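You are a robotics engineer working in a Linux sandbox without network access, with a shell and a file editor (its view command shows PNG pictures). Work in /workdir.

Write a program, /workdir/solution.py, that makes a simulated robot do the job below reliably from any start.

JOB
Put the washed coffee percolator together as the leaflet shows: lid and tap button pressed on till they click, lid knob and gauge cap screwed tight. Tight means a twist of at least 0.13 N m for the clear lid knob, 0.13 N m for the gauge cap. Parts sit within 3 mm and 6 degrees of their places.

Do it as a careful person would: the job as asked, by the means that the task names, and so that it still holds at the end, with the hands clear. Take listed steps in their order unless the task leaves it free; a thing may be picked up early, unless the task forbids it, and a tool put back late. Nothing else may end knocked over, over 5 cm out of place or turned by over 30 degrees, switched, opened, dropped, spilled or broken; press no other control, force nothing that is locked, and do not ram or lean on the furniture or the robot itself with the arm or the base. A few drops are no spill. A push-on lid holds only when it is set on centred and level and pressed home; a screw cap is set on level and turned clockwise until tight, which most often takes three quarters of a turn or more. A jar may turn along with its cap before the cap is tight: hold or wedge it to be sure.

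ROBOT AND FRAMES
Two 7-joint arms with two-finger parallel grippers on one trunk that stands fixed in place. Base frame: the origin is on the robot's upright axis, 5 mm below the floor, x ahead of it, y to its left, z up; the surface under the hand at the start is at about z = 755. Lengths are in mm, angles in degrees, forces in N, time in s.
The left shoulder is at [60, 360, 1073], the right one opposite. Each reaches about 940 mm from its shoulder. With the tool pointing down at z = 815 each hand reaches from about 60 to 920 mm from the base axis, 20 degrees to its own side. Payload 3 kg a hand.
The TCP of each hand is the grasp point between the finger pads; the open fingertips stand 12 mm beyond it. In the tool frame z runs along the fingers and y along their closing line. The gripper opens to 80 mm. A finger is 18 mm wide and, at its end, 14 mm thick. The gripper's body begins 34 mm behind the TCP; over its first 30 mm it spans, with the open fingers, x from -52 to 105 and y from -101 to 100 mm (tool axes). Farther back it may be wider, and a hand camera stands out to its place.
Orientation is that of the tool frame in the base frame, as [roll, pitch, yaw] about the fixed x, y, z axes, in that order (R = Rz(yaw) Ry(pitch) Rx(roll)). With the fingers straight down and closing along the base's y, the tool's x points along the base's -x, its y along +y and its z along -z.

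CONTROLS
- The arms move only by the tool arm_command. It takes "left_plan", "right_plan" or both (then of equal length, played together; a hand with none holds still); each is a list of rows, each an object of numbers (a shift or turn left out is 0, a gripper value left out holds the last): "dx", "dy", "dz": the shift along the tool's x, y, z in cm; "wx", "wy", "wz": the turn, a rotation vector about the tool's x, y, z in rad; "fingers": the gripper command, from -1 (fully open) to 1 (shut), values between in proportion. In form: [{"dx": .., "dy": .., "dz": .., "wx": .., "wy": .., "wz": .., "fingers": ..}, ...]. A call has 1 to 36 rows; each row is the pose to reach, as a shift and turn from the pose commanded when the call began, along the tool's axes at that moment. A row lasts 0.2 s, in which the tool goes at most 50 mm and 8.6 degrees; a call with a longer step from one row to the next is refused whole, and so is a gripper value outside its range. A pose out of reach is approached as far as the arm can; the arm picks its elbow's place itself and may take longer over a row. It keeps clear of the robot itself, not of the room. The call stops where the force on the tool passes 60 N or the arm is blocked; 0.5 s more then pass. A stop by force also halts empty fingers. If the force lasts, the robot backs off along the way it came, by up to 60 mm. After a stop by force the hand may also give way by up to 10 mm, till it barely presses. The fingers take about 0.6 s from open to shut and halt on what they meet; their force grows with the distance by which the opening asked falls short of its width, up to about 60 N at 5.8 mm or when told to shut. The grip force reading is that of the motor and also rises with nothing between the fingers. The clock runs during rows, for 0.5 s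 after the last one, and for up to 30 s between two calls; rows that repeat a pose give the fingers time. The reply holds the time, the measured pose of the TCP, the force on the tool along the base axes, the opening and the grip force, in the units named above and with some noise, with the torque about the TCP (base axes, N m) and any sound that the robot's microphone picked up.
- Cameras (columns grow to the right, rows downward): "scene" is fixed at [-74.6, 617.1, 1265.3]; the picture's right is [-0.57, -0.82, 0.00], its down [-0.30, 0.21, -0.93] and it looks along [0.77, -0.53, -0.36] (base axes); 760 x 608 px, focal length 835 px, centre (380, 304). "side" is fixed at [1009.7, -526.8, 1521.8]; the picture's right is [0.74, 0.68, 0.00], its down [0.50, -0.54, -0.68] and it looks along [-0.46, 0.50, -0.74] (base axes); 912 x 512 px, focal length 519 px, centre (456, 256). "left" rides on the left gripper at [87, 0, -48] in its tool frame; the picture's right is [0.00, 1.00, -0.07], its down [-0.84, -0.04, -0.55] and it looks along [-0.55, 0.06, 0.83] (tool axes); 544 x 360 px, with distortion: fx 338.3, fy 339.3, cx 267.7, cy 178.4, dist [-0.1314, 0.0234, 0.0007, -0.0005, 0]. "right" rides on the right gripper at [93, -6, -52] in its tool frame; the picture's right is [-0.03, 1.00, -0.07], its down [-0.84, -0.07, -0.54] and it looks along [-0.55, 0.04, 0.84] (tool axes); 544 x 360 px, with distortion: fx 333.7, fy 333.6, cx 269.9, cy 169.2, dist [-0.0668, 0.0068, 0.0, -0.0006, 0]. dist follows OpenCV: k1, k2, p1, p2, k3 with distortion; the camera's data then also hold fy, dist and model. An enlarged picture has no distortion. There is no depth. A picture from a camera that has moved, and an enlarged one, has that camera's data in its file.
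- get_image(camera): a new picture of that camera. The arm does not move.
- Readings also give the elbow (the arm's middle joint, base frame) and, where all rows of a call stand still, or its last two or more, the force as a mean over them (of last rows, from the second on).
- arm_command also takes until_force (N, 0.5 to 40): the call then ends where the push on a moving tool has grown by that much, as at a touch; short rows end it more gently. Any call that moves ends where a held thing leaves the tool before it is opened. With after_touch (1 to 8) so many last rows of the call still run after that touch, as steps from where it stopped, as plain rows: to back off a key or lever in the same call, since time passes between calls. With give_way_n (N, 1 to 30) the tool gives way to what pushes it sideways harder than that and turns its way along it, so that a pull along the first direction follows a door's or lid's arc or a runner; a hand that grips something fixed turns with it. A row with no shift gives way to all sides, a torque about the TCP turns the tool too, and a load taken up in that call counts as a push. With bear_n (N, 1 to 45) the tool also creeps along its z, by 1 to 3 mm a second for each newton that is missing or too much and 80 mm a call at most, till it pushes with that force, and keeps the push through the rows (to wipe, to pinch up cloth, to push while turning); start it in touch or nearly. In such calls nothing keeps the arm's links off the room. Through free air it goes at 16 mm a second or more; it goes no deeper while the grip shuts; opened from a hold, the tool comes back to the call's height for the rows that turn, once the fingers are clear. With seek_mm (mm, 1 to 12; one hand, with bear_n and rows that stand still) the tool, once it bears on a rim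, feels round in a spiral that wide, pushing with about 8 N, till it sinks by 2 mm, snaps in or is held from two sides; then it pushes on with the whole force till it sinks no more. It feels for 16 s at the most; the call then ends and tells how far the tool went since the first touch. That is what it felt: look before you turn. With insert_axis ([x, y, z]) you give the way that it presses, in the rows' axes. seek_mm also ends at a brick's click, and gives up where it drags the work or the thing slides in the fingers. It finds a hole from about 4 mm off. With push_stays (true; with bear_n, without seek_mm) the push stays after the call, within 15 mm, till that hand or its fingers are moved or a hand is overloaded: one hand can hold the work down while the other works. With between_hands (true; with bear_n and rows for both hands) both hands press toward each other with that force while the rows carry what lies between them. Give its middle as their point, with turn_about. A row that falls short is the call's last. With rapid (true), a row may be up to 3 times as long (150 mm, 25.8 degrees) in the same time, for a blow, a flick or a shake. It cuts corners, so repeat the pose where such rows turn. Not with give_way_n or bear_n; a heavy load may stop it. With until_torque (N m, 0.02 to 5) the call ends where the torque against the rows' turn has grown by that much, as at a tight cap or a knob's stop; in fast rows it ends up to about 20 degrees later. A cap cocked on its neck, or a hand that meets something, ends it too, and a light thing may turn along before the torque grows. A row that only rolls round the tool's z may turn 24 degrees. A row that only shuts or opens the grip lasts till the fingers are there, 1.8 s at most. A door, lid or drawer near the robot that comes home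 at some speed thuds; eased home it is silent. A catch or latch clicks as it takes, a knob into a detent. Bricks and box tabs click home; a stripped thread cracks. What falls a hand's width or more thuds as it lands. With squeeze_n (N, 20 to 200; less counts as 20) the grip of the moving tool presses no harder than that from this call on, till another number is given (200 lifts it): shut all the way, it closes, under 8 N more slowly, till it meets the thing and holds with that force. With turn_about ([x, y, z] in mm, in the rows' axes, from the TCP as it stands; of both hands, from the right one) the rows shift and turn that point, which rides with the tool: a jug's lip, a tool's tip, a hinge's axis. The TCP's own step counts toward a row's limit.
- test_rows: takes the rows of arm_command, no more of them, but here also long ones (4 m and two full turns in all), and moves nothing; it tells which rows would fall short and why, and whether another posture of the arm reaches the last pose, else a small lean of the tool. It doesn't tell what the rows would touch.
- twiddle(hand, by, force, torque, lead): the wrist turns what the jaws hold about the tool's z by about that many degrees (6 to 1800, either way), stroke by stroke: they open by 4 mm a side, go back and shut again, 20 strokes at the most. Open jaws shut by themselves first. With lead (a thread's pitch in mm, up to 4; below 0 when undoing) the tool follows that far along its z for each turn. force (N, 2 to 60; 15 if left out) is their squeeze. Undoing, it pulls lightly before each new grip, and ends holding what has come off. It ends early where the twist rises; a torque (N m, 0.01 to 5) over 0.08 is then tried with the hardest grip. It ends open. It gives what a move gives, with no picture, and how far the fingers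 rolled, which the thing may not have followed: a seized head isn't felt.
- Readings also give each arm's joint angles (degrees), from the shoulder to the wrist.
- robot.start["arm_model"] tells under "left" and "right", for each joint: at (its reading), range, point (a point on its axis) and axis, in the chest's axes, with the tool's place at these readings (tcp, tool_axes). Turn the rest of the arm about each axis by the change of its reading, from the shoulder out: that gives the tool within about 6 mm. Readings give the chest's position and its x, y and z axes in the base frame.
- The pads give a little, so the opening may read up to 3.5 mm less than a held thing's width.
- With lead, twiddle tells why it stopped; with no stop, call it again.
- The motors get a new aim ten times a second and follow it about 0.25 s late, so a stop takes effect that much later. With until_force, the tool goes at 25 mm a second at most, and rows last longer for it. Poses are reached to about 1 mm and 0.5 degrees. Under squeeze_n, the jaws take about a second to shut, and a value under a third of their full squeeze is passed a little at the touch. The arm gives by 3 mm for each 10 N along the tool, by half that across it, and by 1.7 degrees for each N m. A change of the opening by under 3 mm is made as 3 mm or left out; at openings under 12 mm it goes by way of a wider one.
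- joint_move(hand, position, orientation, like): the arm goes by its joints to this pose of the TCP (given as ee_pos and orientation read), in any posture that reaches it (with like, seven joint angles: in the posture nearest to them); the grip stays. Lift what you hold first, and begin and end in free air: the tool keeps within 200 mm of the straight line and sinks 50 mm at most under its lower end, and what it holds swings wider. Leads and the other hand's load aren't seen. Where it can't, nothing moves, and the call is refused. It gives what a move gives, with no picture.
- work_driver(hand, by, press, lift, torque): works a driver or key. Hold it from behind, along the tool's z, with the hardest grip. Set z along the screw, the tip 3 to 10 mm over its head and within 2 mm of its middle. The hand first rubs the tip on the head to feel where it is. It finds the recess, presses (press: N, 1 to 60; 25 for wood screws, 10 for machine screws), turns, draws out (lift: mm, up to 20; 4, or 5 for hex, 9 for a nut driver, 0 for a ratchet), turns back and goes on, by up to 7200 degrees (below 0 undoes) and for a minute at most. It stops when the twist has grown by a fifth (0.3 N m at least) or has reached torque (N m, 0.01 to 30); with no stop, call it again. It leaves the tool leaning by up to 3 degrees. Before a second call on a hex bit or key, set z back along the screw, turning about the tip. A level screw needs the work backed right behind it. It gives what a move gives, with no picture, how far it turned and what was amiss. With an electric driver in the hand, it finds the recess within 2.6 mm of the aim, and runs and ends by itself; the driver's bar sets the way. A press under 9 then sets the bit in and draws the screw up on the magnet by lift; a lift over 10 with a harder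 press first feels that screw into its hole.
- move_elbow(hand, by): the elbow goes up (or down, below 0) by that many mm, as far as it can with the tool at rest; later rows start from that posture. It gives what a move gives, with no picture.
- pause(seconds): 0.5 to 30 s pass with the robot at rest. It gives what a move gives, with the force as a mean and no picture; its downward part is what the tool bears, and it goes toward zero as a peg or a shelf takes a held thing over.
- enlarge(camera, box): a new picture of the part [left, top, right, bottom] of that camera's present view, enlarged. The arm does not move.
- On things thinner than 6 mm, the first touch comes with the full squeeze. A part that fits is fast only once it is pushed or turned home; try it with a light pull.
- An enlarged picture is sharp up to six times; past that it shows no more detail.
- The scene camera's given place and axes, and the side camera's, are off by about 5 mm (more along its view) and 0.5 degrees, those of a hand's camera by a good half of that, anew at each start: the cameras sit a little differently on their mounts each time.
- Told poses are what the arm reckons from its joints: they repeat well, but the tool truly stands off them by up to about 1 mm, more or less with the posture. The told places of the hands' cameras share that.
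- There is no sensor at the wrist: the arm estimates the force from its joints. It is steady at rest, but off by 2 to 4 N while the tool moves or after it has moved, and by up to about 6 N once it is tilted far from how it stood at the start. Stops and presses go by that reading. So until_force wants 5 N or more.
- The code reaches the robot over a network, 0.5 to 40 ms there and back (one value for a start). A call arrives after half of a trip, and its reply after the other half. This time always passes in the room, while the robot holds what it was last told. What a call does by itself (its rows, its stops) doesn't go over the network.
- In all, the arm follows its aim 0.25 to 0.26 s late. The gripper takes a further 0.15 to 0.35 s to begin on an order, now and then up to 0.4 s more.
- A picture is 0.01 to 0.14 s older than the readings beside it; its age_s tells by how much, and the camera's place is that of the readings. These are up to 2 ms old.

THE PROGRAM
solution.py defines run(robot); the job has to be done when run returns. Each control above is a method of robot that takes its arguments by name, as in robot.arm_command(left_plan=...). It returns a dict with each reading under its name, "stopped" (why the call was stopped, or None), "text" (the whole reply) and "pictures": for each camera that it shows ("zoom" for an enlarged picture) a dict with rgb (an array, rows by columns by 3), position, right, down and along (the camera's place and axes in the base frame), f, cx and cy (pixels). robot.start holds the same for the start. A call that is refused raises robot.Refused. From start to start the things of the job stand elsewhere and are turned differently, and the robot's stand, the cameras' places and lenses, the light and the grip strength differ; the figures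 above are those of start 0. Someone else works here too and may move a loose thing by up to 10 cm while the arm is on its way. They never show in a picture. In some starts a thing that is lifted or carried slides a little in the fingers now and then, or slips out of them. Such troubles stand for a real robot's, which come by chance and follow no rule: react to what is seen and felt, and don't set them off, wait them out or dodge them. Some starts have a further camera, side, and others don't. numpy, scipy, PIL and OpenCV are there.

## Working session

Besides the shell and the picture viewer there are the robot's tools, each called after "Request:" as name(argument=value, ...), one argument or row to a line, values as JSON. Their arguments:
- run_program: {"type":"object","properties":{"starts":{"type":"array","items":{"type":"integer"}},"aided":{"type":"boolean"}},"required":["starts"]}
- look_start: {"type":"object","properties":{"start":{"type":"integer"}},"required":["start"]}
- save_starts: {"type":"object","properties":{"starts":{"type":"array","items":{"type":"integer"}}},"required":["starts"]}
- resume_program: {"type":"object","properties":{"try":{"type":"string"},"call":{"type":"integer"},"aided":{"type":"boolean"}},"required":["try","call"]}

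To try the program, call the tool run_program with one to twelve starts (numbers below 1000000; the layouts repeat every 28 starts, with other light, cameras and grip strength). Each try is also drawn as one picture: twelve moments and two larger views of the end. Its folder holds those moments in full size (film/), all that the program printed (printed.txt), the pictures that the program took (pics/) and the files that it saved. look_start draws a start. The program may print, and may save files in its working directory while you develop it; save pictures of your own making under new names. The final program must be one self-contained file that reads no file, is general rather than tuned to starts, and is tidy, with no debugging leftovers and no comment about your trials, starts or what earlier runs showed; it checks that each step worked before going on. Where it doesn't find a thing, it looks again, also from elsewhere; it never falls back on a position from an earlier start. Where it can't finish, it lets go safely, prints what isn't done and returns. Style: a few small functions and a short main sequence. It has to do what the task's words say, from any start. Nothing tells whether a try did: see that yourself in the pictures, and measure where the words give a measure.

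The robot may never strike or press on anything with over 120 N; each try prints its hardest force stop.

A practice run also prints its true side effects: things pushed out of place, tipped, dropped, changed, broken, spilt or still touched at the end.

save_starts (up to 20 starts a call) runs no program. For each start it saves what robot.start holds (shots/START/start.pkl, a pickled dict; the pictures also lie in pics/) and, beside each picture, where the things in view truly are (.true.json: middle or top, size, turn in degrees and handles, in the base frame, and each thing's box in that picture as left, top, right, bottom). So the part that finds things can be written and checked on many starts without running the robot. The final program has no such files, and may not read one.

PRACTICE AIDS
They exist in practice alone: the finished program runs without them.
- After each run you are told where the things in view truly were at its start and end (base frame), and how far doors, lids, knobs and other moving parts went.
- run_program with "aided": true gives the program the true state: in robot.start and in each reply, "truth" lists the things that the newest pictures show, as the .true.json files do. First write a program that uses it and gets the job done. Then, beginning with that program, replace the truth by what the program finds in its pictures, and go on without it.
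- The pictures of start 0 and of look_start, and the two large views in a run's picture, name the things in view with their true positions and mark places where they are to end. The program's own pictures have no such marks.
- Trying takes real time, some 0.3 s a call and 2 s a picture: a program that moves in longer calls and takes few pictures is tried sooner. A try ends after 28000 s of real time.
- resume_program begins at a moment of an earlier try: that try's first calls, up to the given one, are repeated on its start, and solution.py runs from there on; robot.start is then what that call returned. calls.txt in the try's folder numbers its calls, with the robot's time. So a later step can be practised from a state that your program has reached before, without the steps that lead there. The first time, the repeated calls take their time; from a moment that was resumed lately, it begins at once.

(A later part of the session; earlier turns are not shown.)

View /workdir/runs/078_start266/film.png

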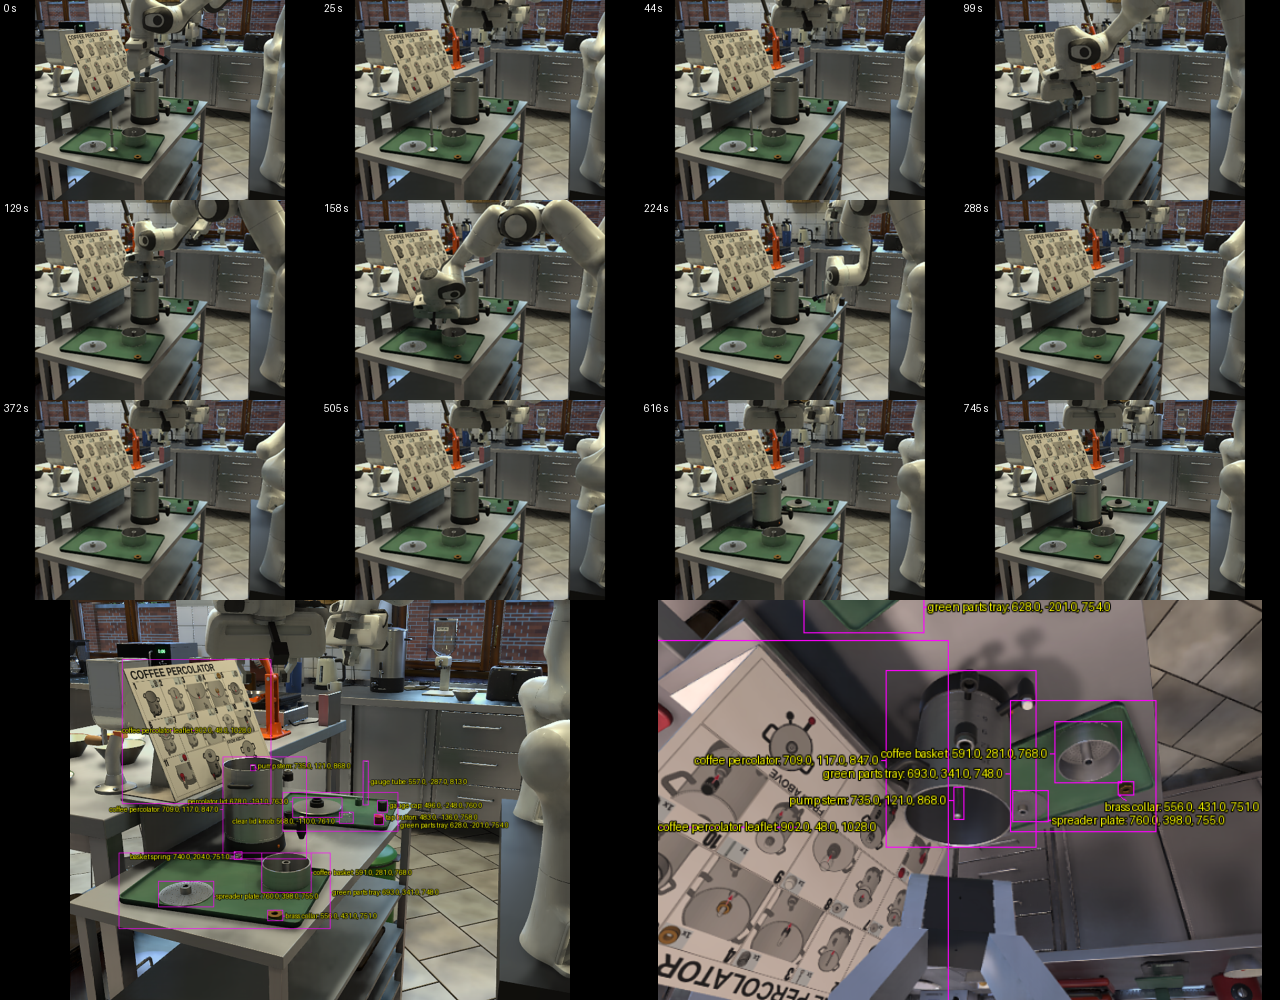

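View /workdir/runs/078_start268/film.png

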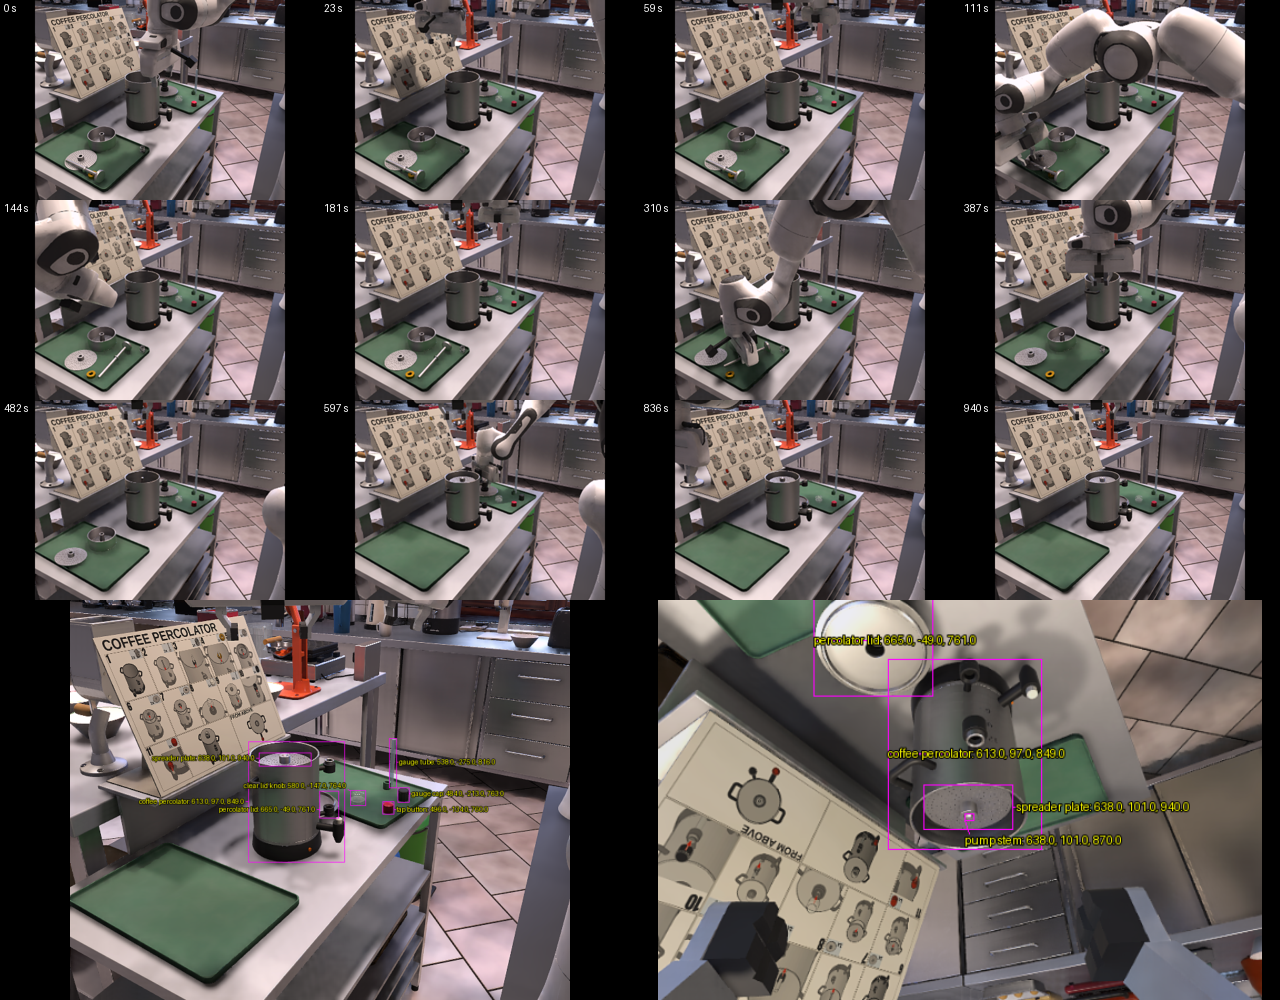

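```bash
cd /workdir && wc -l src/*.py && cat src/a_*.py src/b_*.py
```

```text
  178 src/a_geo.py
   53 src/b_shapes.py
  193 src/c_vis.py
  179 src/d_hand.py
  265 src/e_bench.py
  208 src/f_plan.py
  435 src/g_work.py
 1511 total
"""Put a coffee percolator together.

Every part is a solid of revolution, so it is found by laying its outline on the edges in the
hand cameras' pictures. Lengths are in mm, for a percolator of nominal size; angles in degrees.
"""
import re
from collections import namedtuple
from contextlib import suppress
from copy import copy
from functools import cached_property, lru_cache, partial
from itertools import product
from operator import itemgetter

import cv2
import numpy as np
from scipy.spatial import Delaunay, KDTree
from scipy.spatial.distance import cdist
from scipy.spatial.transform import Rotation

X, Y, UP = np.eye(3)
FINGERS_DOWN = np.diag([-1., 1, -1])
norm = np.linalg.norm
inv = np.linalg.inv
first = itemgetter(0)


class Trouble(Exception):
    """A step did not work."""


class Stuck(Trouble):
    """A step cannot be done without force."""


def need(condition, otherwise):
    if not condition:
        raise Trouble(otherwise)


# ------------------------------------------------------------------ geometry

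def unit(v):
    return v / (norm(v, axis=-1, keepdims=True) + 1e-12)


def turn(vector):
    return Rotation.from_rotvec(vector, degrees=True).as_matrix()


def heading(angle):
    return turn(angle * UP) @ X


def bearing(v):
    return np.degrees(np.arctan2(v[1], v[0]))


def wrap(angle):
    return (angle + 180) % 360 - 180


def frame(at=(0, 0, 0), axes=np.eye(3)):
    pose = np.eye(4)
    pose[:3, :3], pose[:3, 3] = axes, at
    return pose


def apply(pose, points):
    return points @ pose[:3, :3].T + pose[:3, 3]


def shifted(pose, by):
    return frame(by) @ pose


def grid(*axes):
    return np.stack(np.meshgrid(*axes, indexing="ij"), -1).reshape(-1, len(axes)).astype(float)


def block(*spans):
    """Points that fill a box."""
    return grid(*[np.linspace(low, high, int(high - low) // 6 + 2) for low, high in spans])


def widened(corners, by):
    return corners + by * unit(corners - corners.mean(0))


def within(corners, spots):
    """Which spots lie inside the corners, seen from above."""
    return Delaunay(corners[:, :2]).find_simplex(spots[..., :2]) >= 0


def depth(corners, spot):
    """How far a spot lies inside the corners, seen from above."""
    return cv2.pointPolygonTest(cv2.convexHull(np.float32(corners[:, :2])), spot[:2].tolist(), True)


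def between(a, b):
    """The least turn that brings direction a to direction b."""
    return turn(unit(np.cross(a, b)) * np.degrees(np.arccos(np.clip(unit(a) @ unit(b), -1, 1))))


def tilt(pose):
    return np.degrees(np.arccos(np.clip(unit(pose[:3, 2])[2], -1, 1)))


def lies(pose):
    return 45 < tilt(pose) < 135


def flipped(shape, pose):
    """The pose turned end over end."""
    return pose @ frame(2 * shape.middle, turn(180 * X))


def attitude(yaw, lean=0, roll=0):
    """Tool axes: fingers down, swung by lean away from the camera's side, then turned by yaw."""
    return Rotation.from_euler("ZYX", [yaw, -lean, roll], degrees=True).as_matrix() @ FINGERS_DOWN


class Shape:
    """A solid of revolution: its (radius, height) profile, and the corners that show as rings.

    lit marks rings whose inside is brighter (1) or darker (-1) than their outside.
    Above the height clear, the solid hides nothing.
    """

    def __init__(self, profile, rings, lit=None, clear=np.inf):
        self.profile, self.rings, self.lit = np.array(profile, float), rings, lit or {}
        self.radius, self.height = self.profile.max(0)
        self.low = self.profile[:, 1].min()
        self.middle = UP * (self.low + self.height) / 2
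        self.solid = np.zeros((int(8 * (self.height - self.low)) + 34, int(8 * self.radius) + 18), np.uint8)
        cv2.fillPoly(self.solid, [np.int32(8 * (self.profile.clip(0, [np.inf, clear]) - [0, self.low - 2]) + .5)], 1)
        self.solid = cv2.erode(self.solid, np.ones((3, 3)))
        skin = np.vstack([np.linspace(a, b, int(norm(b - a) / 8) + 1, endpoint=False)
                          for a, b in zip(self.profile, self.profile[1:])])
        self.cloud = np.array([(r * np.cos(a), r * np.sin(a), z) for r, z in skin
                               for a in np.linspace(0, 2 * np.pi, int(r) + 8)])

    def inside(self, points):
        row = np.clip(8 * (points[..., 2] - self.low + 2) + .5, 0, self.solid.shape[0] - 1)
        col = np.clip(8 * np.hypot(points[..., 0], points[..., 1]) + .5, 0, self.solid.shape[1] - 1)
        return self.solid[row.astype(int), col.astype(int)] > 0

    def outline(self, eye, step):
        """The edges seen from eye, about step radians apart, as rows of point, tangent and lit."""
        sight = eye - self.middle
        rows = self.edges(round(np.arcsin(unit(sight)[2]) * 30) / 30, 1.1 ** round(np.log(norm(sight)) / np.log(1.1)),
                          step)
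        spin = turn(bearing(sight) * UP).T
        return np.hstack([rows[:, :3] @ spin, rows[:, 3:6] @ spin, rows[:, 6:]])

    @lru_cache(5000)
    def edges(self, elevation, distance, step):
        eye, rows = self.middle + distance * (np.cos(elevation) * X + np.sin(elevation) * UP), []

        def add(r, z, a, tangent, lit=0):
            rows.append(np.column_stack(np.broadcast_arrays(r * np.cos(a), r * np.sin(a), z, *tangent, lit)))

        for i in self.rings:
            r, z = self.profile[i]
            a = np.linspace(0, 2 * np.pi, int(np.clip(6.3 * r / step / distance, 8, 90)), endpoint=False)
            add(r, z, a, (-np.sin(a), np.cos(a), 0), self.lit.get(i, 0))
        for (r0, z0), (r1, z1) in zip(self.profile, self.profile[1:]):
            slope = (r1 - r0) / max(z1 - z0, 1e-6)
            cosine = (r0 + slope * (eye[2] - z0)) / eye[0]
            if z1 > z0 and np.hypot(r1 - r0, z1 - z0) > 2.5 and abs(cosine) < 1:
                n = int(np.clip((z1 - z0) * np.cos(elevation) / step / distance, 1, 40))
                z = z0 + (z1 - z0) * (np.arange(n) + .5) / n
                for a in np.arccos(cosine) * np.array([-1, 1]):
                    add(r0 + slope * (z - z0), z, a, (slope * np.cos(a), slope * np.sin(a), 1))
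        rows = np.vstack(rows)
        steps = np.arange(.7, 3 * self.radius, .8)[:, None]
        return rows[~self.inside(rows[:, None, :3] + unit(eye - rows[:, None, :3]) * steps).any(1)]


# ------------------------------------------------------------------ the percolator

RIM = Shape([(67.9, 208.6), (65.3, 208.6)], [0, 1], {0: 1, 1: -1})
BODY = Shape([(0, 45), (67.9, 45), (67.9, 208.6), (65.3, 208.6), (65.3, 50), (0, 50)], [2])
SOCKET = Shape([(0, 0), (10, 0), (10, 19), (6.3, 19), (6.3, 1), (0, 1)], [1, 2, 3])
GAUGE = Shape([(0, 153.7), (12.5, 153.7), (12.5, 171.3), (9.6, 171.3), (9.6, 178.1), (8.8, 179), (6.5, 177.6),
               (6.5, 155), (0, 155)], [1, 2, 3, 4, 6])
TAP = Shape([(0, 28), (5.5, 28), (11.6, 44), (11.6, 73.7), (6.8, 73.7), (6.8, 82), (5.4, 83.5), (0, 83.5)],
            [1, 3, 4, 5, 6])
STEM = Shape([(0, 0), (17.5, 0), (19.4, 1.4), (19.4, 7.3), (4.9, 15.1), (4.9, 63.7), (9.7, 67.5), (9.7, 69.5),
              (4.9, 69.5), (4.9, 158.8), (2.8, 160.9), (0, 160.9)], [2, 7, 10])
SPRING = Shape([(0, 0), (8.5, 0), (8.5, 18.6), (0, 18.6)], [1, 2])
COLLAR = Shape([(0, 0), (13.5, 0), (13.4, 9.6), (6.5, 9.6), (5.6, 8.6), (5.6, .5), (0, .5)], [1, 2, 3, 4])
BASKET = Shape([(0, 0), (50.5, .5), (50.5, 41.6), (48, 41.6), (48, 2.8), (8.6, 2.8), (8.6, 42), (5.7, 42),
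                (5.7, 3), (0, 3)], [1, 2, 3, 5, 6, 7])
SPREADER = Shape([(0, 0), (52.3, 0), (52.3, 2.8), (10.5, 2.8), (10.5, 17.4), (5.7, 17.4), (5.7, 1), (0, 1)],
                 [1, 2, 3, 4, 5])
LID = Shape([(0, 0), (64.8, 0), (64.8, 7.4), (70.8, 7.4), (70.8, 10.2), (20.1, 11.6), (20.1, 25.3), (14.4, 25.3),
             (14.4, 32.5), (11.6, 33.4), (11.6, 20), (0, 20)], [3, 4, 5, 6, 7, 8, 9])
KNOB = Shape([(0, 0), (17.8, 0), (18.2, 9.3), (15, 9.3), (18.3, 9.3), (18.5, 17.9), (17.6, 21), (15.9, 23.8),
              (12.8, 26.4), (9, 28.2), (0, 29.3)], [1, 2, 3], clear=9.3)
TUBE = Shape([(0, 0), (5.8, 0), (5.8, 131), (4.8, 132), (0, 132)], [1, 2, 3])
CAP = Shape([(0, 0), (13.4, 0), (13.4, 23.3), (13.1, 25.6), (11.7, 27.1), (0, 27.1)], [1, 3, 4])
BUTTON = Shape([(0, 0), (12.6, 0), (12.6, 19.4), (0, 22.3)], [1, 2])
COVER = Shape(LID.profile + [0, 201.4], LID.rings)
FOOT = Shape([*STEM.profile[:5], (0, 15.1)], [2, 3])
GREEN, TINTS = (-.5, 1, -.5), {BUTTON: (5, -5, 0), COLLAR: (5, 0, -5)}

# The pot's frame has its origin on the table and its x axis toward the tap.
CENTRE, AT_GAUGE, AT_TAP, HANDLE = np.zeros(3), 97.4 * heading(42.8), 112.3 * X, 97.3
POT = [Shape([(76, 0), (76, 50), (68, 50), (68, 208.6), (65, 208.6)], []).cloud,
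       *[block((68, 100), (-28, 28), (171, 182)) @ turn(side * UP) for side in (-HANDLE, HANDLE)],
       np.vstack([TAP.cloud + AT_TAP, block((76, 105), (-9, 9), (45, 65))]),
       np.vstack([GAUGE.cloud + AT_GAUGE, SPRING.cloud + .8 * AT_GAUGE + 152 * UP]),
       np.vstack([BUTTON.cloud + share * AT_GAUGE + 51 * UP for share in (.8, 1)])]
LEAFLET = grid([0], range(-230, 231, 10), range(-16, 330, 8))
LEAFLET[:, 0] = .53 * LEAFLET[:, 2].clip(0)
COUNTER = grid([95], range(-700, 701, 12), range(-30, 100, 15))

# grip: the grasp point's height over the part's base, and width: the part's width there. site and mark: where on
# the pot it goes, and what shows that place. mouth, rest and seat: the heights of its base as it meets the pot, when
# it is set on, and when it is home. fastened: whether it is pressed or screwed home. tilts: how it may lie.
Part = namedtuple("Part", "name shape grip width site mark mouth rest seat fastened tilts")
PARTS = [Part("pump stem", STEM, 151, 10, CENTRE, RIM, 209, 45, 45, False, (96, 90, 82, 73)),
         Part("basket spring", SPRING, 16, 17, CENTRE, RIM, 206, 114.5, 114.5, False, (90,)),
         Part("brass collar", COLLAR, 13, 27, CENTRE, RIM, 206, 134, 134, False, (90,)),
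         Part("coffee basket", BASKET, 42, 17, CENTRE, RIM, 206, 144, 144, False, (90,)),
         Part("spreader plate", SPREADER, 17, 21, CENTRE, RIM, 206, 186, 186, False, ()),
         Part("lid", LID, 26.5, 41, CENTRE, RIM, 209, 202.3, 201, True, ()),
         Part("lid knob", KNOB, 15, 37, CENTRE, COVER, 234, 233.6, 226.7, True, (90, 180)),
         Part("gauge tube", TUBE, 126, 12, AT_GAUGE, GAUGE, 179, 68, 60.5, False, (90, 85)),
         Part("gauge cap", CAP, 23, 27, AT_GAUGE, GAUGE, 193, 177.5, 171.3, True, (90, 180)),
         Part("tap button", BUTTON, 18, 25, AT_TAP, TAP, 84, 75.5, 73.7, True, (90, 180))]
```

```bash
cd /workdir && cat src/c_*.py src/d_*.py
```

```text
# ------------------------------------------------------------------ seeing

# Gradients and edge maps are kept as whole multiples of this, to save memory.
GRAIN = np.float32(1 / 127)


class View:
    """A hand camera's picture with its colour gradients."""

    def __init__(self, picture, hand):
        self.rgb, self.f, self.hand = picture["rgb"], picture["f"], hand
        self.centre, self.size = np.array([picture["cx"], picture["cy"]]) - .5, np.array(self.rgb.shape[1::-1])
        self.given = camera_pose(picture)
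        smooth = cv2.GaussianBlur(22 * np.sqrt(np.float32(self.rgb) + 30), (0, 0), 1)
        gx, gy = (cv2.Sobel(smooth, -1, dx, 1 - dx) / 8 for dx in (1, 0))
        self.gradients = np.int16(np.rint([gx / GRAIN, gy / GRAIN]))
        self.noise = max(.25, np.percentile(np.sqrt((gx ** 2 + gy ** 2).sum(2)), 25))
        self.open = np.pad(np.ones(self.size[::-1] - 6, np.uint8), 3)

    @property
    def camera(self):
        """The transform from the base frame to the camera's."""
        return inv(shifted(self.given @ self.hand.mount, self.hand.bias))

    def pixels(self, points):
        """Where points, given in the camera's frame, show."""
        return self.centre + self.f * points[..., :2] / np.maximum(points[..., 2:], 1)

    def index(self, pixels):
        return tuple(np.clip(pixels[..., k] + .5, 0, self.size[k] - 1).astype(int) for k in (1, 0))

    def shown(self, points):
        """The share of these points of the base frame that can be seen."""
        return self.open[self.index(self.pixels(apply(self.camera, points)))].mean()

    def cover(self, points):
        """Leave out the part of the picture that a known thing fills."""
        hull = cv2.convexHull(np.int32(self.pixels(apply(self.camera, points)).clip(-9999, 9999)))
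        cv2.polylines(cv2.fillConvexPoly(self.open, hull, 0), [hull], True, 0, 7)

    def colours(self, points):
        """The shares of red, green and blue at points of the base frame; zero where they do not show."""
        index = self.index(self.pixels(apply(self.camera, points)))
        rgb = cv2.blur(self.rgb, (3, 3))[index] + 8.
        return rgb / rgb.sum(-1, keepdims=True) * self.open[index][..., None]

    def outline(self, shape, pose, spacing=5):
        """The edge rows of a shape at pose, in the camera's frame, spacing pixels apart."""
        return shape.outline(inv(pose)[:3, 3], spacing / self.f)

    def trace(self, rows, pose):
        """Pixels and normals of edge rows."""
        pixels = self.pixels(apply(pose, rows[:, :3]))
        along = self.pixels(apply(pose, rows[:, :3] + .1 * rows[:, 3:6])) - pixels
        return pixels, unit(along)[:, ::-1] * [1, -1]

    def strength(self, across, along):
        """How surely, from 0 to 1, there is an edge with these gradients across and along it."""
        aligned = np.clip((across ** 2 - 3 * along ** 2) / (across ** 2 + along ** 2 + 1e-6), 0, 1)
        return aligned * across ** 2 / (across ** 2 + 9 * self.noise ** 2) * np.sqrt(across / (across + 4))

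    def edges(self, pixels, normals, lit, reach):
        """Offsets and strengths of the edges met along each normal."""
        steps = np.arange(-reach, reach + .1, .5)
        spots = np.float32(pixels[:, None] + steps[:, None] * normals[:, None])
        gx, gy = (cv2.remap(g, spots, None, cv2.INTER_CUBIC) * GRAIN for g in self.gradients)
        nx, ny = normals.T[:, :, None, None]
        slope = gx * nx + gy * ny
        across, along = norm(slope, axis=2), norm(gx * ny - gy * nx, axis=2)[:, 1:-1]
        before, here, after = across[:, :-2], across[:, 1:-1], across[:, 2:]
        peak = (here > before) & (here >= after) & (slope.sum(2)[:, 1:-1] * lit[:, None] >= 0)
        offset = steps[1:-1] + peak * .25 * (before - after) / np.minimum(before - 2 * here + after, -1e-6)
        return offset, peak * self.strength(here, along)

    @cached_property
    def ridges(self):
        """For 12 normals, how much more each pixel is an edge than its surroundings are."""
        gx, gy = self.gradients * GRAIN
        slopes = [norm(gx * nx + gy * ny, axis=2) for nx, ny, _ in map(heading, range(0, 180, 15))]
        maps = (self.strength(slopes[k], slopes[k - 6]) / GRAIN for k in range(12))
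        return np.int8([np.rint(cv2.GaussianBlur(m, (0, 0), .8) - cv2.GaussianBlur(m, (0, 0), 12)) for m in maps])

    def match(self, rows, pose, shifts):
        """How well edge rows lie on the picture's edges, for each shift of their pose in the base frame."""
        camera = self.camera
        normals = self.trace(rows, camera @ pose)[1]
        row, col = self.index(self.pixels(apply(camera @ pose, rows[:, :3]) + (shifts @ camera[:3, :3].T)[:, None]))
        ridges = self.ridges[np.rint(bearing(normals.T) / 15).astype(int) % 12, row, col] * GRAIN
        return (ridges * self.open[row, col]).mean(1)


def camera_pose(picture):
    return frame(picture["position"], np.column_stack([picture[k] for k in ("right", "down", "along")]))


def sweep(views, shape, pose, shifts):
    """How well a shape shows in each view, for each shift of its pose."""
    scores = np.zeros((len(views), len(shifts)))
    tiles = shifts[:, :2] // 100 @ [1000, 1]
    for tile in np.unique(tiles):
        group = shifts[tiles == tile]
        there = shifted(pose, group.mean(0))
        for view, score in zip(views, scores):
            if view.shown(group + apply(pose, shape.middle)) or view.shown(apply(there, shape.cloud[::9])):
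                rows = view.outline(shape, view.camera @ there, 3)
                score[tiles == tile] = view.match(rows[::len(rows) // 90 + 1], there, group - group.mean(0))
    return scores


def peaks(scores, spots, count, apart=15):
    """The indices of the best spots that lie apart from each other."""
    scores, best = scores.copy(), []
    for _ in range(count):
        best.append(scores.argmax())
        scores[norm(spots - spots[best[-1]], axis=1) < apart] = -9
    return best


def adjust(scene, x, slack):
    """Lay outlines on the pictures' edges, starting up to about slack pixels off.

    scene(x) lists (view, shape, pose in the camera's frame) for the unknowns x, each expected
    within about 1 of zero. Returns x and, for each entry, the share of its outline that is found.
    """
    count = len(x)
    for step, blur in enumerate(np.geomspace(slack, .7, 9)):
        entries = scene(x)
        if step % 4 == 0:
            outlines = [view.outline(shape, pose) for view, shape, pose in entries]
        nudged = [scene(x + dx) for dx in 1e-3 * np.eye(count)]
        terms = []
        for i, ((view, _, pose), rows) in enumerate(zip(entries, outlines)):
            pixels, normals = view.trace(rows, pose)
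            offset, strength = view.edges(pixels, normals, rows[:, 6], round(3 * blur) + 2)
            moved = np.array([view.pixels(apply(other[i][2], rows[:, :3])) for other in nudged])
            shown = view.open[view.index(pixels)]
            terms.append((offset, strength * shown[:, None], 1e3 * ((moved - pixels) * normals).sum(2).T,
                          shown, np.full(len(rows), i)))
        offset, strength, rate, shown, entry = map(np.concatenate, zip(*terms))
        dx = np.zeros(count)
        for _ in range(6):
            pull = strength * np.exp(-.5 * ((offset - (rate @ dx)[:, None]) / blur) ** 2)
            total = pull.sum(1)
            found = total / (total + .15)
            weighted = rate.T * found / (4 * blur ** 2)
            aim = (pull * offset).sum(1) / (total + 1e-9)
            dx = np.linalg.solve(weighted @ rate + np.eye(count), weighted @ aim - x)
        x = x + dx
    return x, np.bincount(entry, found) / np.maximum(np.bincount(entry, shown), 10)


def fit(views, shape, pose, freedom, about=None):
    """Find a shape near a pose. freedom: the likely shifts and turns, in the frame about."""
    about = frame(apply(pose, shape.middle)) if about is None else about
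    basis = np.diag(np.pad(freedom, (0, 6 - len(freedom))))[np.flatnonzero(freedom)]
    cameras, local = [view.camera for view in views], inv(about) @ pose

    def placed(x):
        move = x @ basis
        return about @ frame(move[:3], turn(move[3:])) @ local

    trials = grid(*[np.linspace(-3, 3, 2 * min(int(4 * f), 12) + 1) * f * (f >= .25) for f in freedom[:3]])
    starts = trials @ np.linalg.pinv(basis)[:3]
    scores = sweep(views, shape, pose, trials @ about[:3, :3].T).mean(0) * (1 - .03 * (starts ** 2).sum(1))
    x, found = adjust(lambda x: [(v, shape, c @ placed(x)) for v, c in zip(views, cameras)], starts[scores.argmax()], 4)
    return placed(x), found


def grounded(shape, pose, ground, slant, swing=0):
    """The pose swung round its base, brought to that slant and set on the ground."""
    axes = between(pose[:3, 2], turn((bearing(pose[:3, 2]) + swing) * UP) @ turn(slant * Y) @ UP) @ pose[:3, :3]
    return frame([*pose[:2, 3], ground - (shape.cloud @ axes[2]).min()], axes)


def fit_lying(views, shape, pose, spread, ground):
    """Find a part that lies with its base on the ground. Its other end is likely to be low, but may be propped up."""
    starts = [grounded(shape, pose, ground, slant, swing)
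              for slant, swing in product((95, 91, 84, 74), (0, -3, 3, -7, 7) if spread > 3 else [0])]
    fits = [fit(views, shape, start, [spread, spread, .5, 1.5, 1.5, 2], about=frame(start[:3, 3])) for start in starts]
    tip = shape.cloud[shape.cloud[:, 2] > .9 * shape.height]
    return max(fits, key=lambda fitted: fitted[1].mean() - .003 * abs(apply(fitted[0], tip)[:, 2].min() - ground))


def fit_resting(views, shape, pose, spread, ground):
    """Find a part near a pose: resting on the ground, unless it shows clearly better otherwise."""
    seen, found = fit(views, shape, pose, [spread, spread, 2.5, 4, 4, 4])
    if lies(pose):
        resting, shown = fit_lying(views, shape, pose, spread, ground)
    else:
        resting, shown = fit(views, shape, grounded(shape, pose, ground, 180 * (tilt(pose) > 90)), [spread, spread, .5])
    return (resting, shown) if shown.mean() > .82 * found.mean() else (seen, found)


# ------------------------------------------------------------------ hands

# A part in the fingers: its pose in the tool's frame, and the pose that it was taken from.
Load = namedtuple("Load", "part held taken")


class Hand:
    """One arm with its gripper and camera."""

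    def __init__(self, robot, side):
        self.robot, self.side, self.sign = robot, side, 1 if side == "left" else -1
        self.shoulder = robot.start["chest position"] + np.array(robot.start["arm_model"][side]["point"][0])
        self.mount, self.bias, self.way, self.load = np.eye(4), np.zeros(3), [], None
        self.sounds, self.sag, self.failures = [], 0, 0
        self.note(robot.start)
        self.lens = robot.start["pictures"][side]
        self.camera = inv(self.pose) @ camera_pose(self.lens)

    def note(self, reply):
        axes = Rotation.from_euler("xyz", reply[self.side + "_orientation"], degrees=True).as_matrix()
        self.pose = frame(reply[self.side + "_ee_pos"] + self.bias, axes)
        self.at, self.yaw = self.pose[:3, 3], self.angles(self.pose)[0]
        self.width = reply[self.side + "_gripper_width"]
        self.force, self.torque = norm(reply[self.side + "_force"]), reply[self.side + "_ft_torque"][2]
        self.sounds.append(str(reply.get("heard")))
        self.reply = reply
        return reply

    def distance(self, pose):
        return norm(pose[:3, 3] - self.at)

    def angles(self, pose):
        """Yaw, lean and roll of a tool pose, with the yaw in the range that the wrist can roll through."""
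        axes, easy = pose[:3, :3] @ FINGERS_DOWN, self.easy_yaw(pose)
        lean, roll = bearing([norm(axes[2, 1:]), axes[2, 0]]), bearing(axes[2, :0:-1])
        return np.array([easy + wrap(bearing(axes[:, 0]) - easy), lean, roll])

    def easy_yaw(self, pose):
        return bearing(pose[:3, 3] - self.shoulder) - 45 * self.sign

    def stretch(self, pose):
        """By how much a tool pose lies beyond the arm's easy reach."""
        wrist = apply(inv(pose), self.shoulder) + 207 * UP
        return np.hypot(np.hypot(*wrist[:2]) - 88, wrist[2]) - 695

    def forearm(self, pose):
        """The wrist's middle and the forearm's direction at a tool pose, with the elbow up."""
        top, fingers = apply(pose, -207 * UP), pose[:3, 2]
        span = top - self.shoulder
        along = turn((np.degrees(np.arccos(min(norm(span) / 800, 1))) + 7) * unit(np.cross(UP, span))) @ unit(span)
        return top - 88 * unit(along - fingers * (along @ fingers)), along

    def command(self, rows, **options):
        try:
            return self.note(self.robot.arm_command(**{self.side + "_plan": rows}, **options))
        except self.robot.Refused as refusal:
            raise Trouble(refusal) from refusal

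    def rows(self, poses):
        moves = [inv(self.pose) @ pose for pose in poses]
        values = [[*m[:3, 3] / 10, *Rotation.from_matrix(m[:3, :3]).as_rotvec()] for m in moves]
        return [dict(zip(("dx", "dy", "dz", "wx", "wy", "wz"), row)) for row in np.round(values, 5).tolist()]

    def line(self, goals, step):
        """Poses about step mm and a row's turn apart, in lines through the goals that bend to stay within reach."""
        stops, poses = [np.r_[pose[:3, 3], self.angles(pose)] for pose in (self.pose, *goals)], []
        for start, end in zip(stops, stops[1:]):
            length, swing = norm((end - start).reshape(2, 3), axis=1)
            count = int(max(length / step, swing / 7.5, (length + 3 * swing) / 48)) + 1
            poses += [frame(p[:3], attitude(*p[3:])) for p in np.linspace(start, end, count + 1)[1:]]
        limit = max(-10, *map(self.stretch, (self.pose, *goals)))
        return [shifted(pose, max(0, self.stretch(pose) - limit) * unit(self.shoulder - pose[:3, 3])) for pose in poses]

    def move(self, *goals, step=40):
        """Go through the goals and come to rest. An arm that set out under load ends off its aim, and is corrected."""
        poses = self.line(goals, step) + [goals[-1]] * 2
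        for row in range(0, len(poses), 36):
            stopped, end = self.command(self.rows(poses[row:row + 36]))["stopped"], poses[:row + 36][-1]
            if not stopped and 8 < self.distance(end) < 30 and self.force < 12:
                stopped = self.command(self.rows(self.line([end], 10) + [end] * 2))["stopped"]
            if stopped or self.distance(end) > 8:
                self.failures += 1
                raise Trouble(stopped or f"the {self.side} hand fell short")

    def unwind(self, goal):
        """Go to a goal by the joints, if the arm is caught at their limits or its shoulder has swung round."""
        angles = Rotation.from_matrix(goal[:3, :3]).as_euler("xyz", degrees=True).tolist()
        if "out of reach" in self.reply["text"] or abs(self.reply[self.side + "_joint angles"][2]) > 60:
            with suppress(self.robot.Refused):
                self.note(self.robot.joint_move(hand=self.side, position=goal[:3, 3].tolist(), orientation=angles,
                                                like=self.robot.start[self.side + "_joint angles"]))

    def settle(self, goal):
        for _ in range(3):
            if self.distance(goal) > .35:
                self.move(goal, step=20)

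    def feel(self, goal):
        """Go slowly to a goal; tells whether a touch ended the move."""
        rows = self.rows(self.line([goal], 3 + self.distance(goal) / 40))
        stopped = self.command(rows, until_force=6)["stopped"]
        if "blocked" in str(stopped):
            self.failures += 1
            raise Trouble(stopped)
        return bool(stopped)

    def reach(self, goal, name, slack=4):
        """Go slowly down to a goal that should be free, or to within slack of it; a first stop may be noise."""
        touched = self.feel(goal) and (self.feel(goal) or self.at[2] > goal[2, 3] + 1)
        need(self.at[2] < goal[2, 3] + slack, f"something is in the way of the {name}")
        self.settle(shifted(goal, touched * (self.at[2] + 1 - goal[2, 3]) * UP))

    def twist(self, by, step, sink=0, **options):
        """Roll clockwise about the fingers, sinking by so many mm; tells whether a torque ended the move."""
        shares = np.linspace(0, 1, int(abs(by) / step) + 2)[1:]
        rows = [{"wz": float(np.radians(by) * share), "dz": float(sink / 10 * share)} for share in shares]
        return "torque" in str(self.command(rows, **options)["stopped"])

    def bear(self, force, shift=CENTRE, **options):
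        """Push straight down, while shifting. The arm gives as it pushes, and then aims lower than it stands."""
        self.sag = 8 + .75 * force
        rows = self.rows([shifted(self.pose, share * shift) for share in np.linspace(-.4, 1, 15).clip(0)])
        self.command(rows, bear_n=force, insert_axis=(-self.pose[2, :3]).tolist(), **options)

    def ease(self):
        """End a push. Shut fingers that have slid off an edge first draw back."""
        sag, self.sag = self.sag, 0
        if sag:
            self.note(self.robot.pause(seconds=.5))
            if self.way and self.width < 1 and self.at[2] < self.way[0][2, 3] - 15:
                self.command([{"dz": -1.5}, {"dz": -3}, {"dz": -3}])
            self.command(self.rows([shifted(self.pose, sag * UP)] * 3))

    def leave(self):
        """Go back up the way that the hand came down."""
        self.ease()
        way, self.way = self.way, []
        ahead = [pose for pose in way[1:] if pose[2, 3] > self.at[2] + 1]
        if ahead:
            self.move(shifted(self.pose, np.clip(way[1][2, 3] - self.at[2], 0, 25) * UP), *ahead, step=CAREFUL)

    def open(self, width):
        self.command([{"fingers": float(np.clip(1 - width / 40, -1, 1))}] * 2)

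    def shut(self, squeeze):
        self.command([{"fingers": 1}] * 2, squeeze_n=squeeze)

    def aimed(self, target, inward, lean, distance, off=(0, 0)):
        """A tool pose within reach whose camera has target at that distance, off its axis by (right, down)."""
        sight = apply(self.camera, distance * unit(np.array([*off, 1])))
        for more in range(0, 45, 3):
            axes = attitude(-self.sign * inward, lean + more / 2)
            pose = frame(target - axes @ sight + 2 * more * unit(self.shoulder - target), axes)
            if self.stretch(pose) < 0:
                break
        return pose

    def zoom(self, middle, half):
        """A picture of part of the view; its middle and half its size are shares of the whole."""
        middle = np.clip(middle, half, 1 - half)
        box = np.rint([(middle + way * half) * self.lens["rgb"].shape[1::-1] for way in (-1, 1)]).astype(int)
        return View(self.robot.enlarge(camera=self.side, box=box.ravel().tolist())["pictures"]["zoom"], self)

    def mask_fingers(self, *views):
        finger = block((-10, 10), (0, 20), (-34, 12)) + self.width / 2 * Y
        for view, side in product(views, (-1, 1)):
            view.cover(apply(self.pose, finger * [1, side, 1]))

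    def look(self, target=None, radius=0):
        """A picture of everything in view, or of the ball round target."""
        if target is None:
            return self.zoom([.5, .5], .5)
        lens, spot = self.lens, apply(inv(self.pose @ self.camera @ self.mount), target)
        size, distance = lens["rgb"].shape[1::-1], max(spot[2], 1)
        ray = np.clip(spot[:2] / distance, -1, 1)
        pixel = [lens["cx"], lens["cy"]] + lens["f"] * ray * (1 + lens.get("dist", [0])[0] * ray @ ray)
        return self.zoom(pixel / size, np.clip(lens["f"] * radius / distance / size[1], 1 / 12, .5))
```

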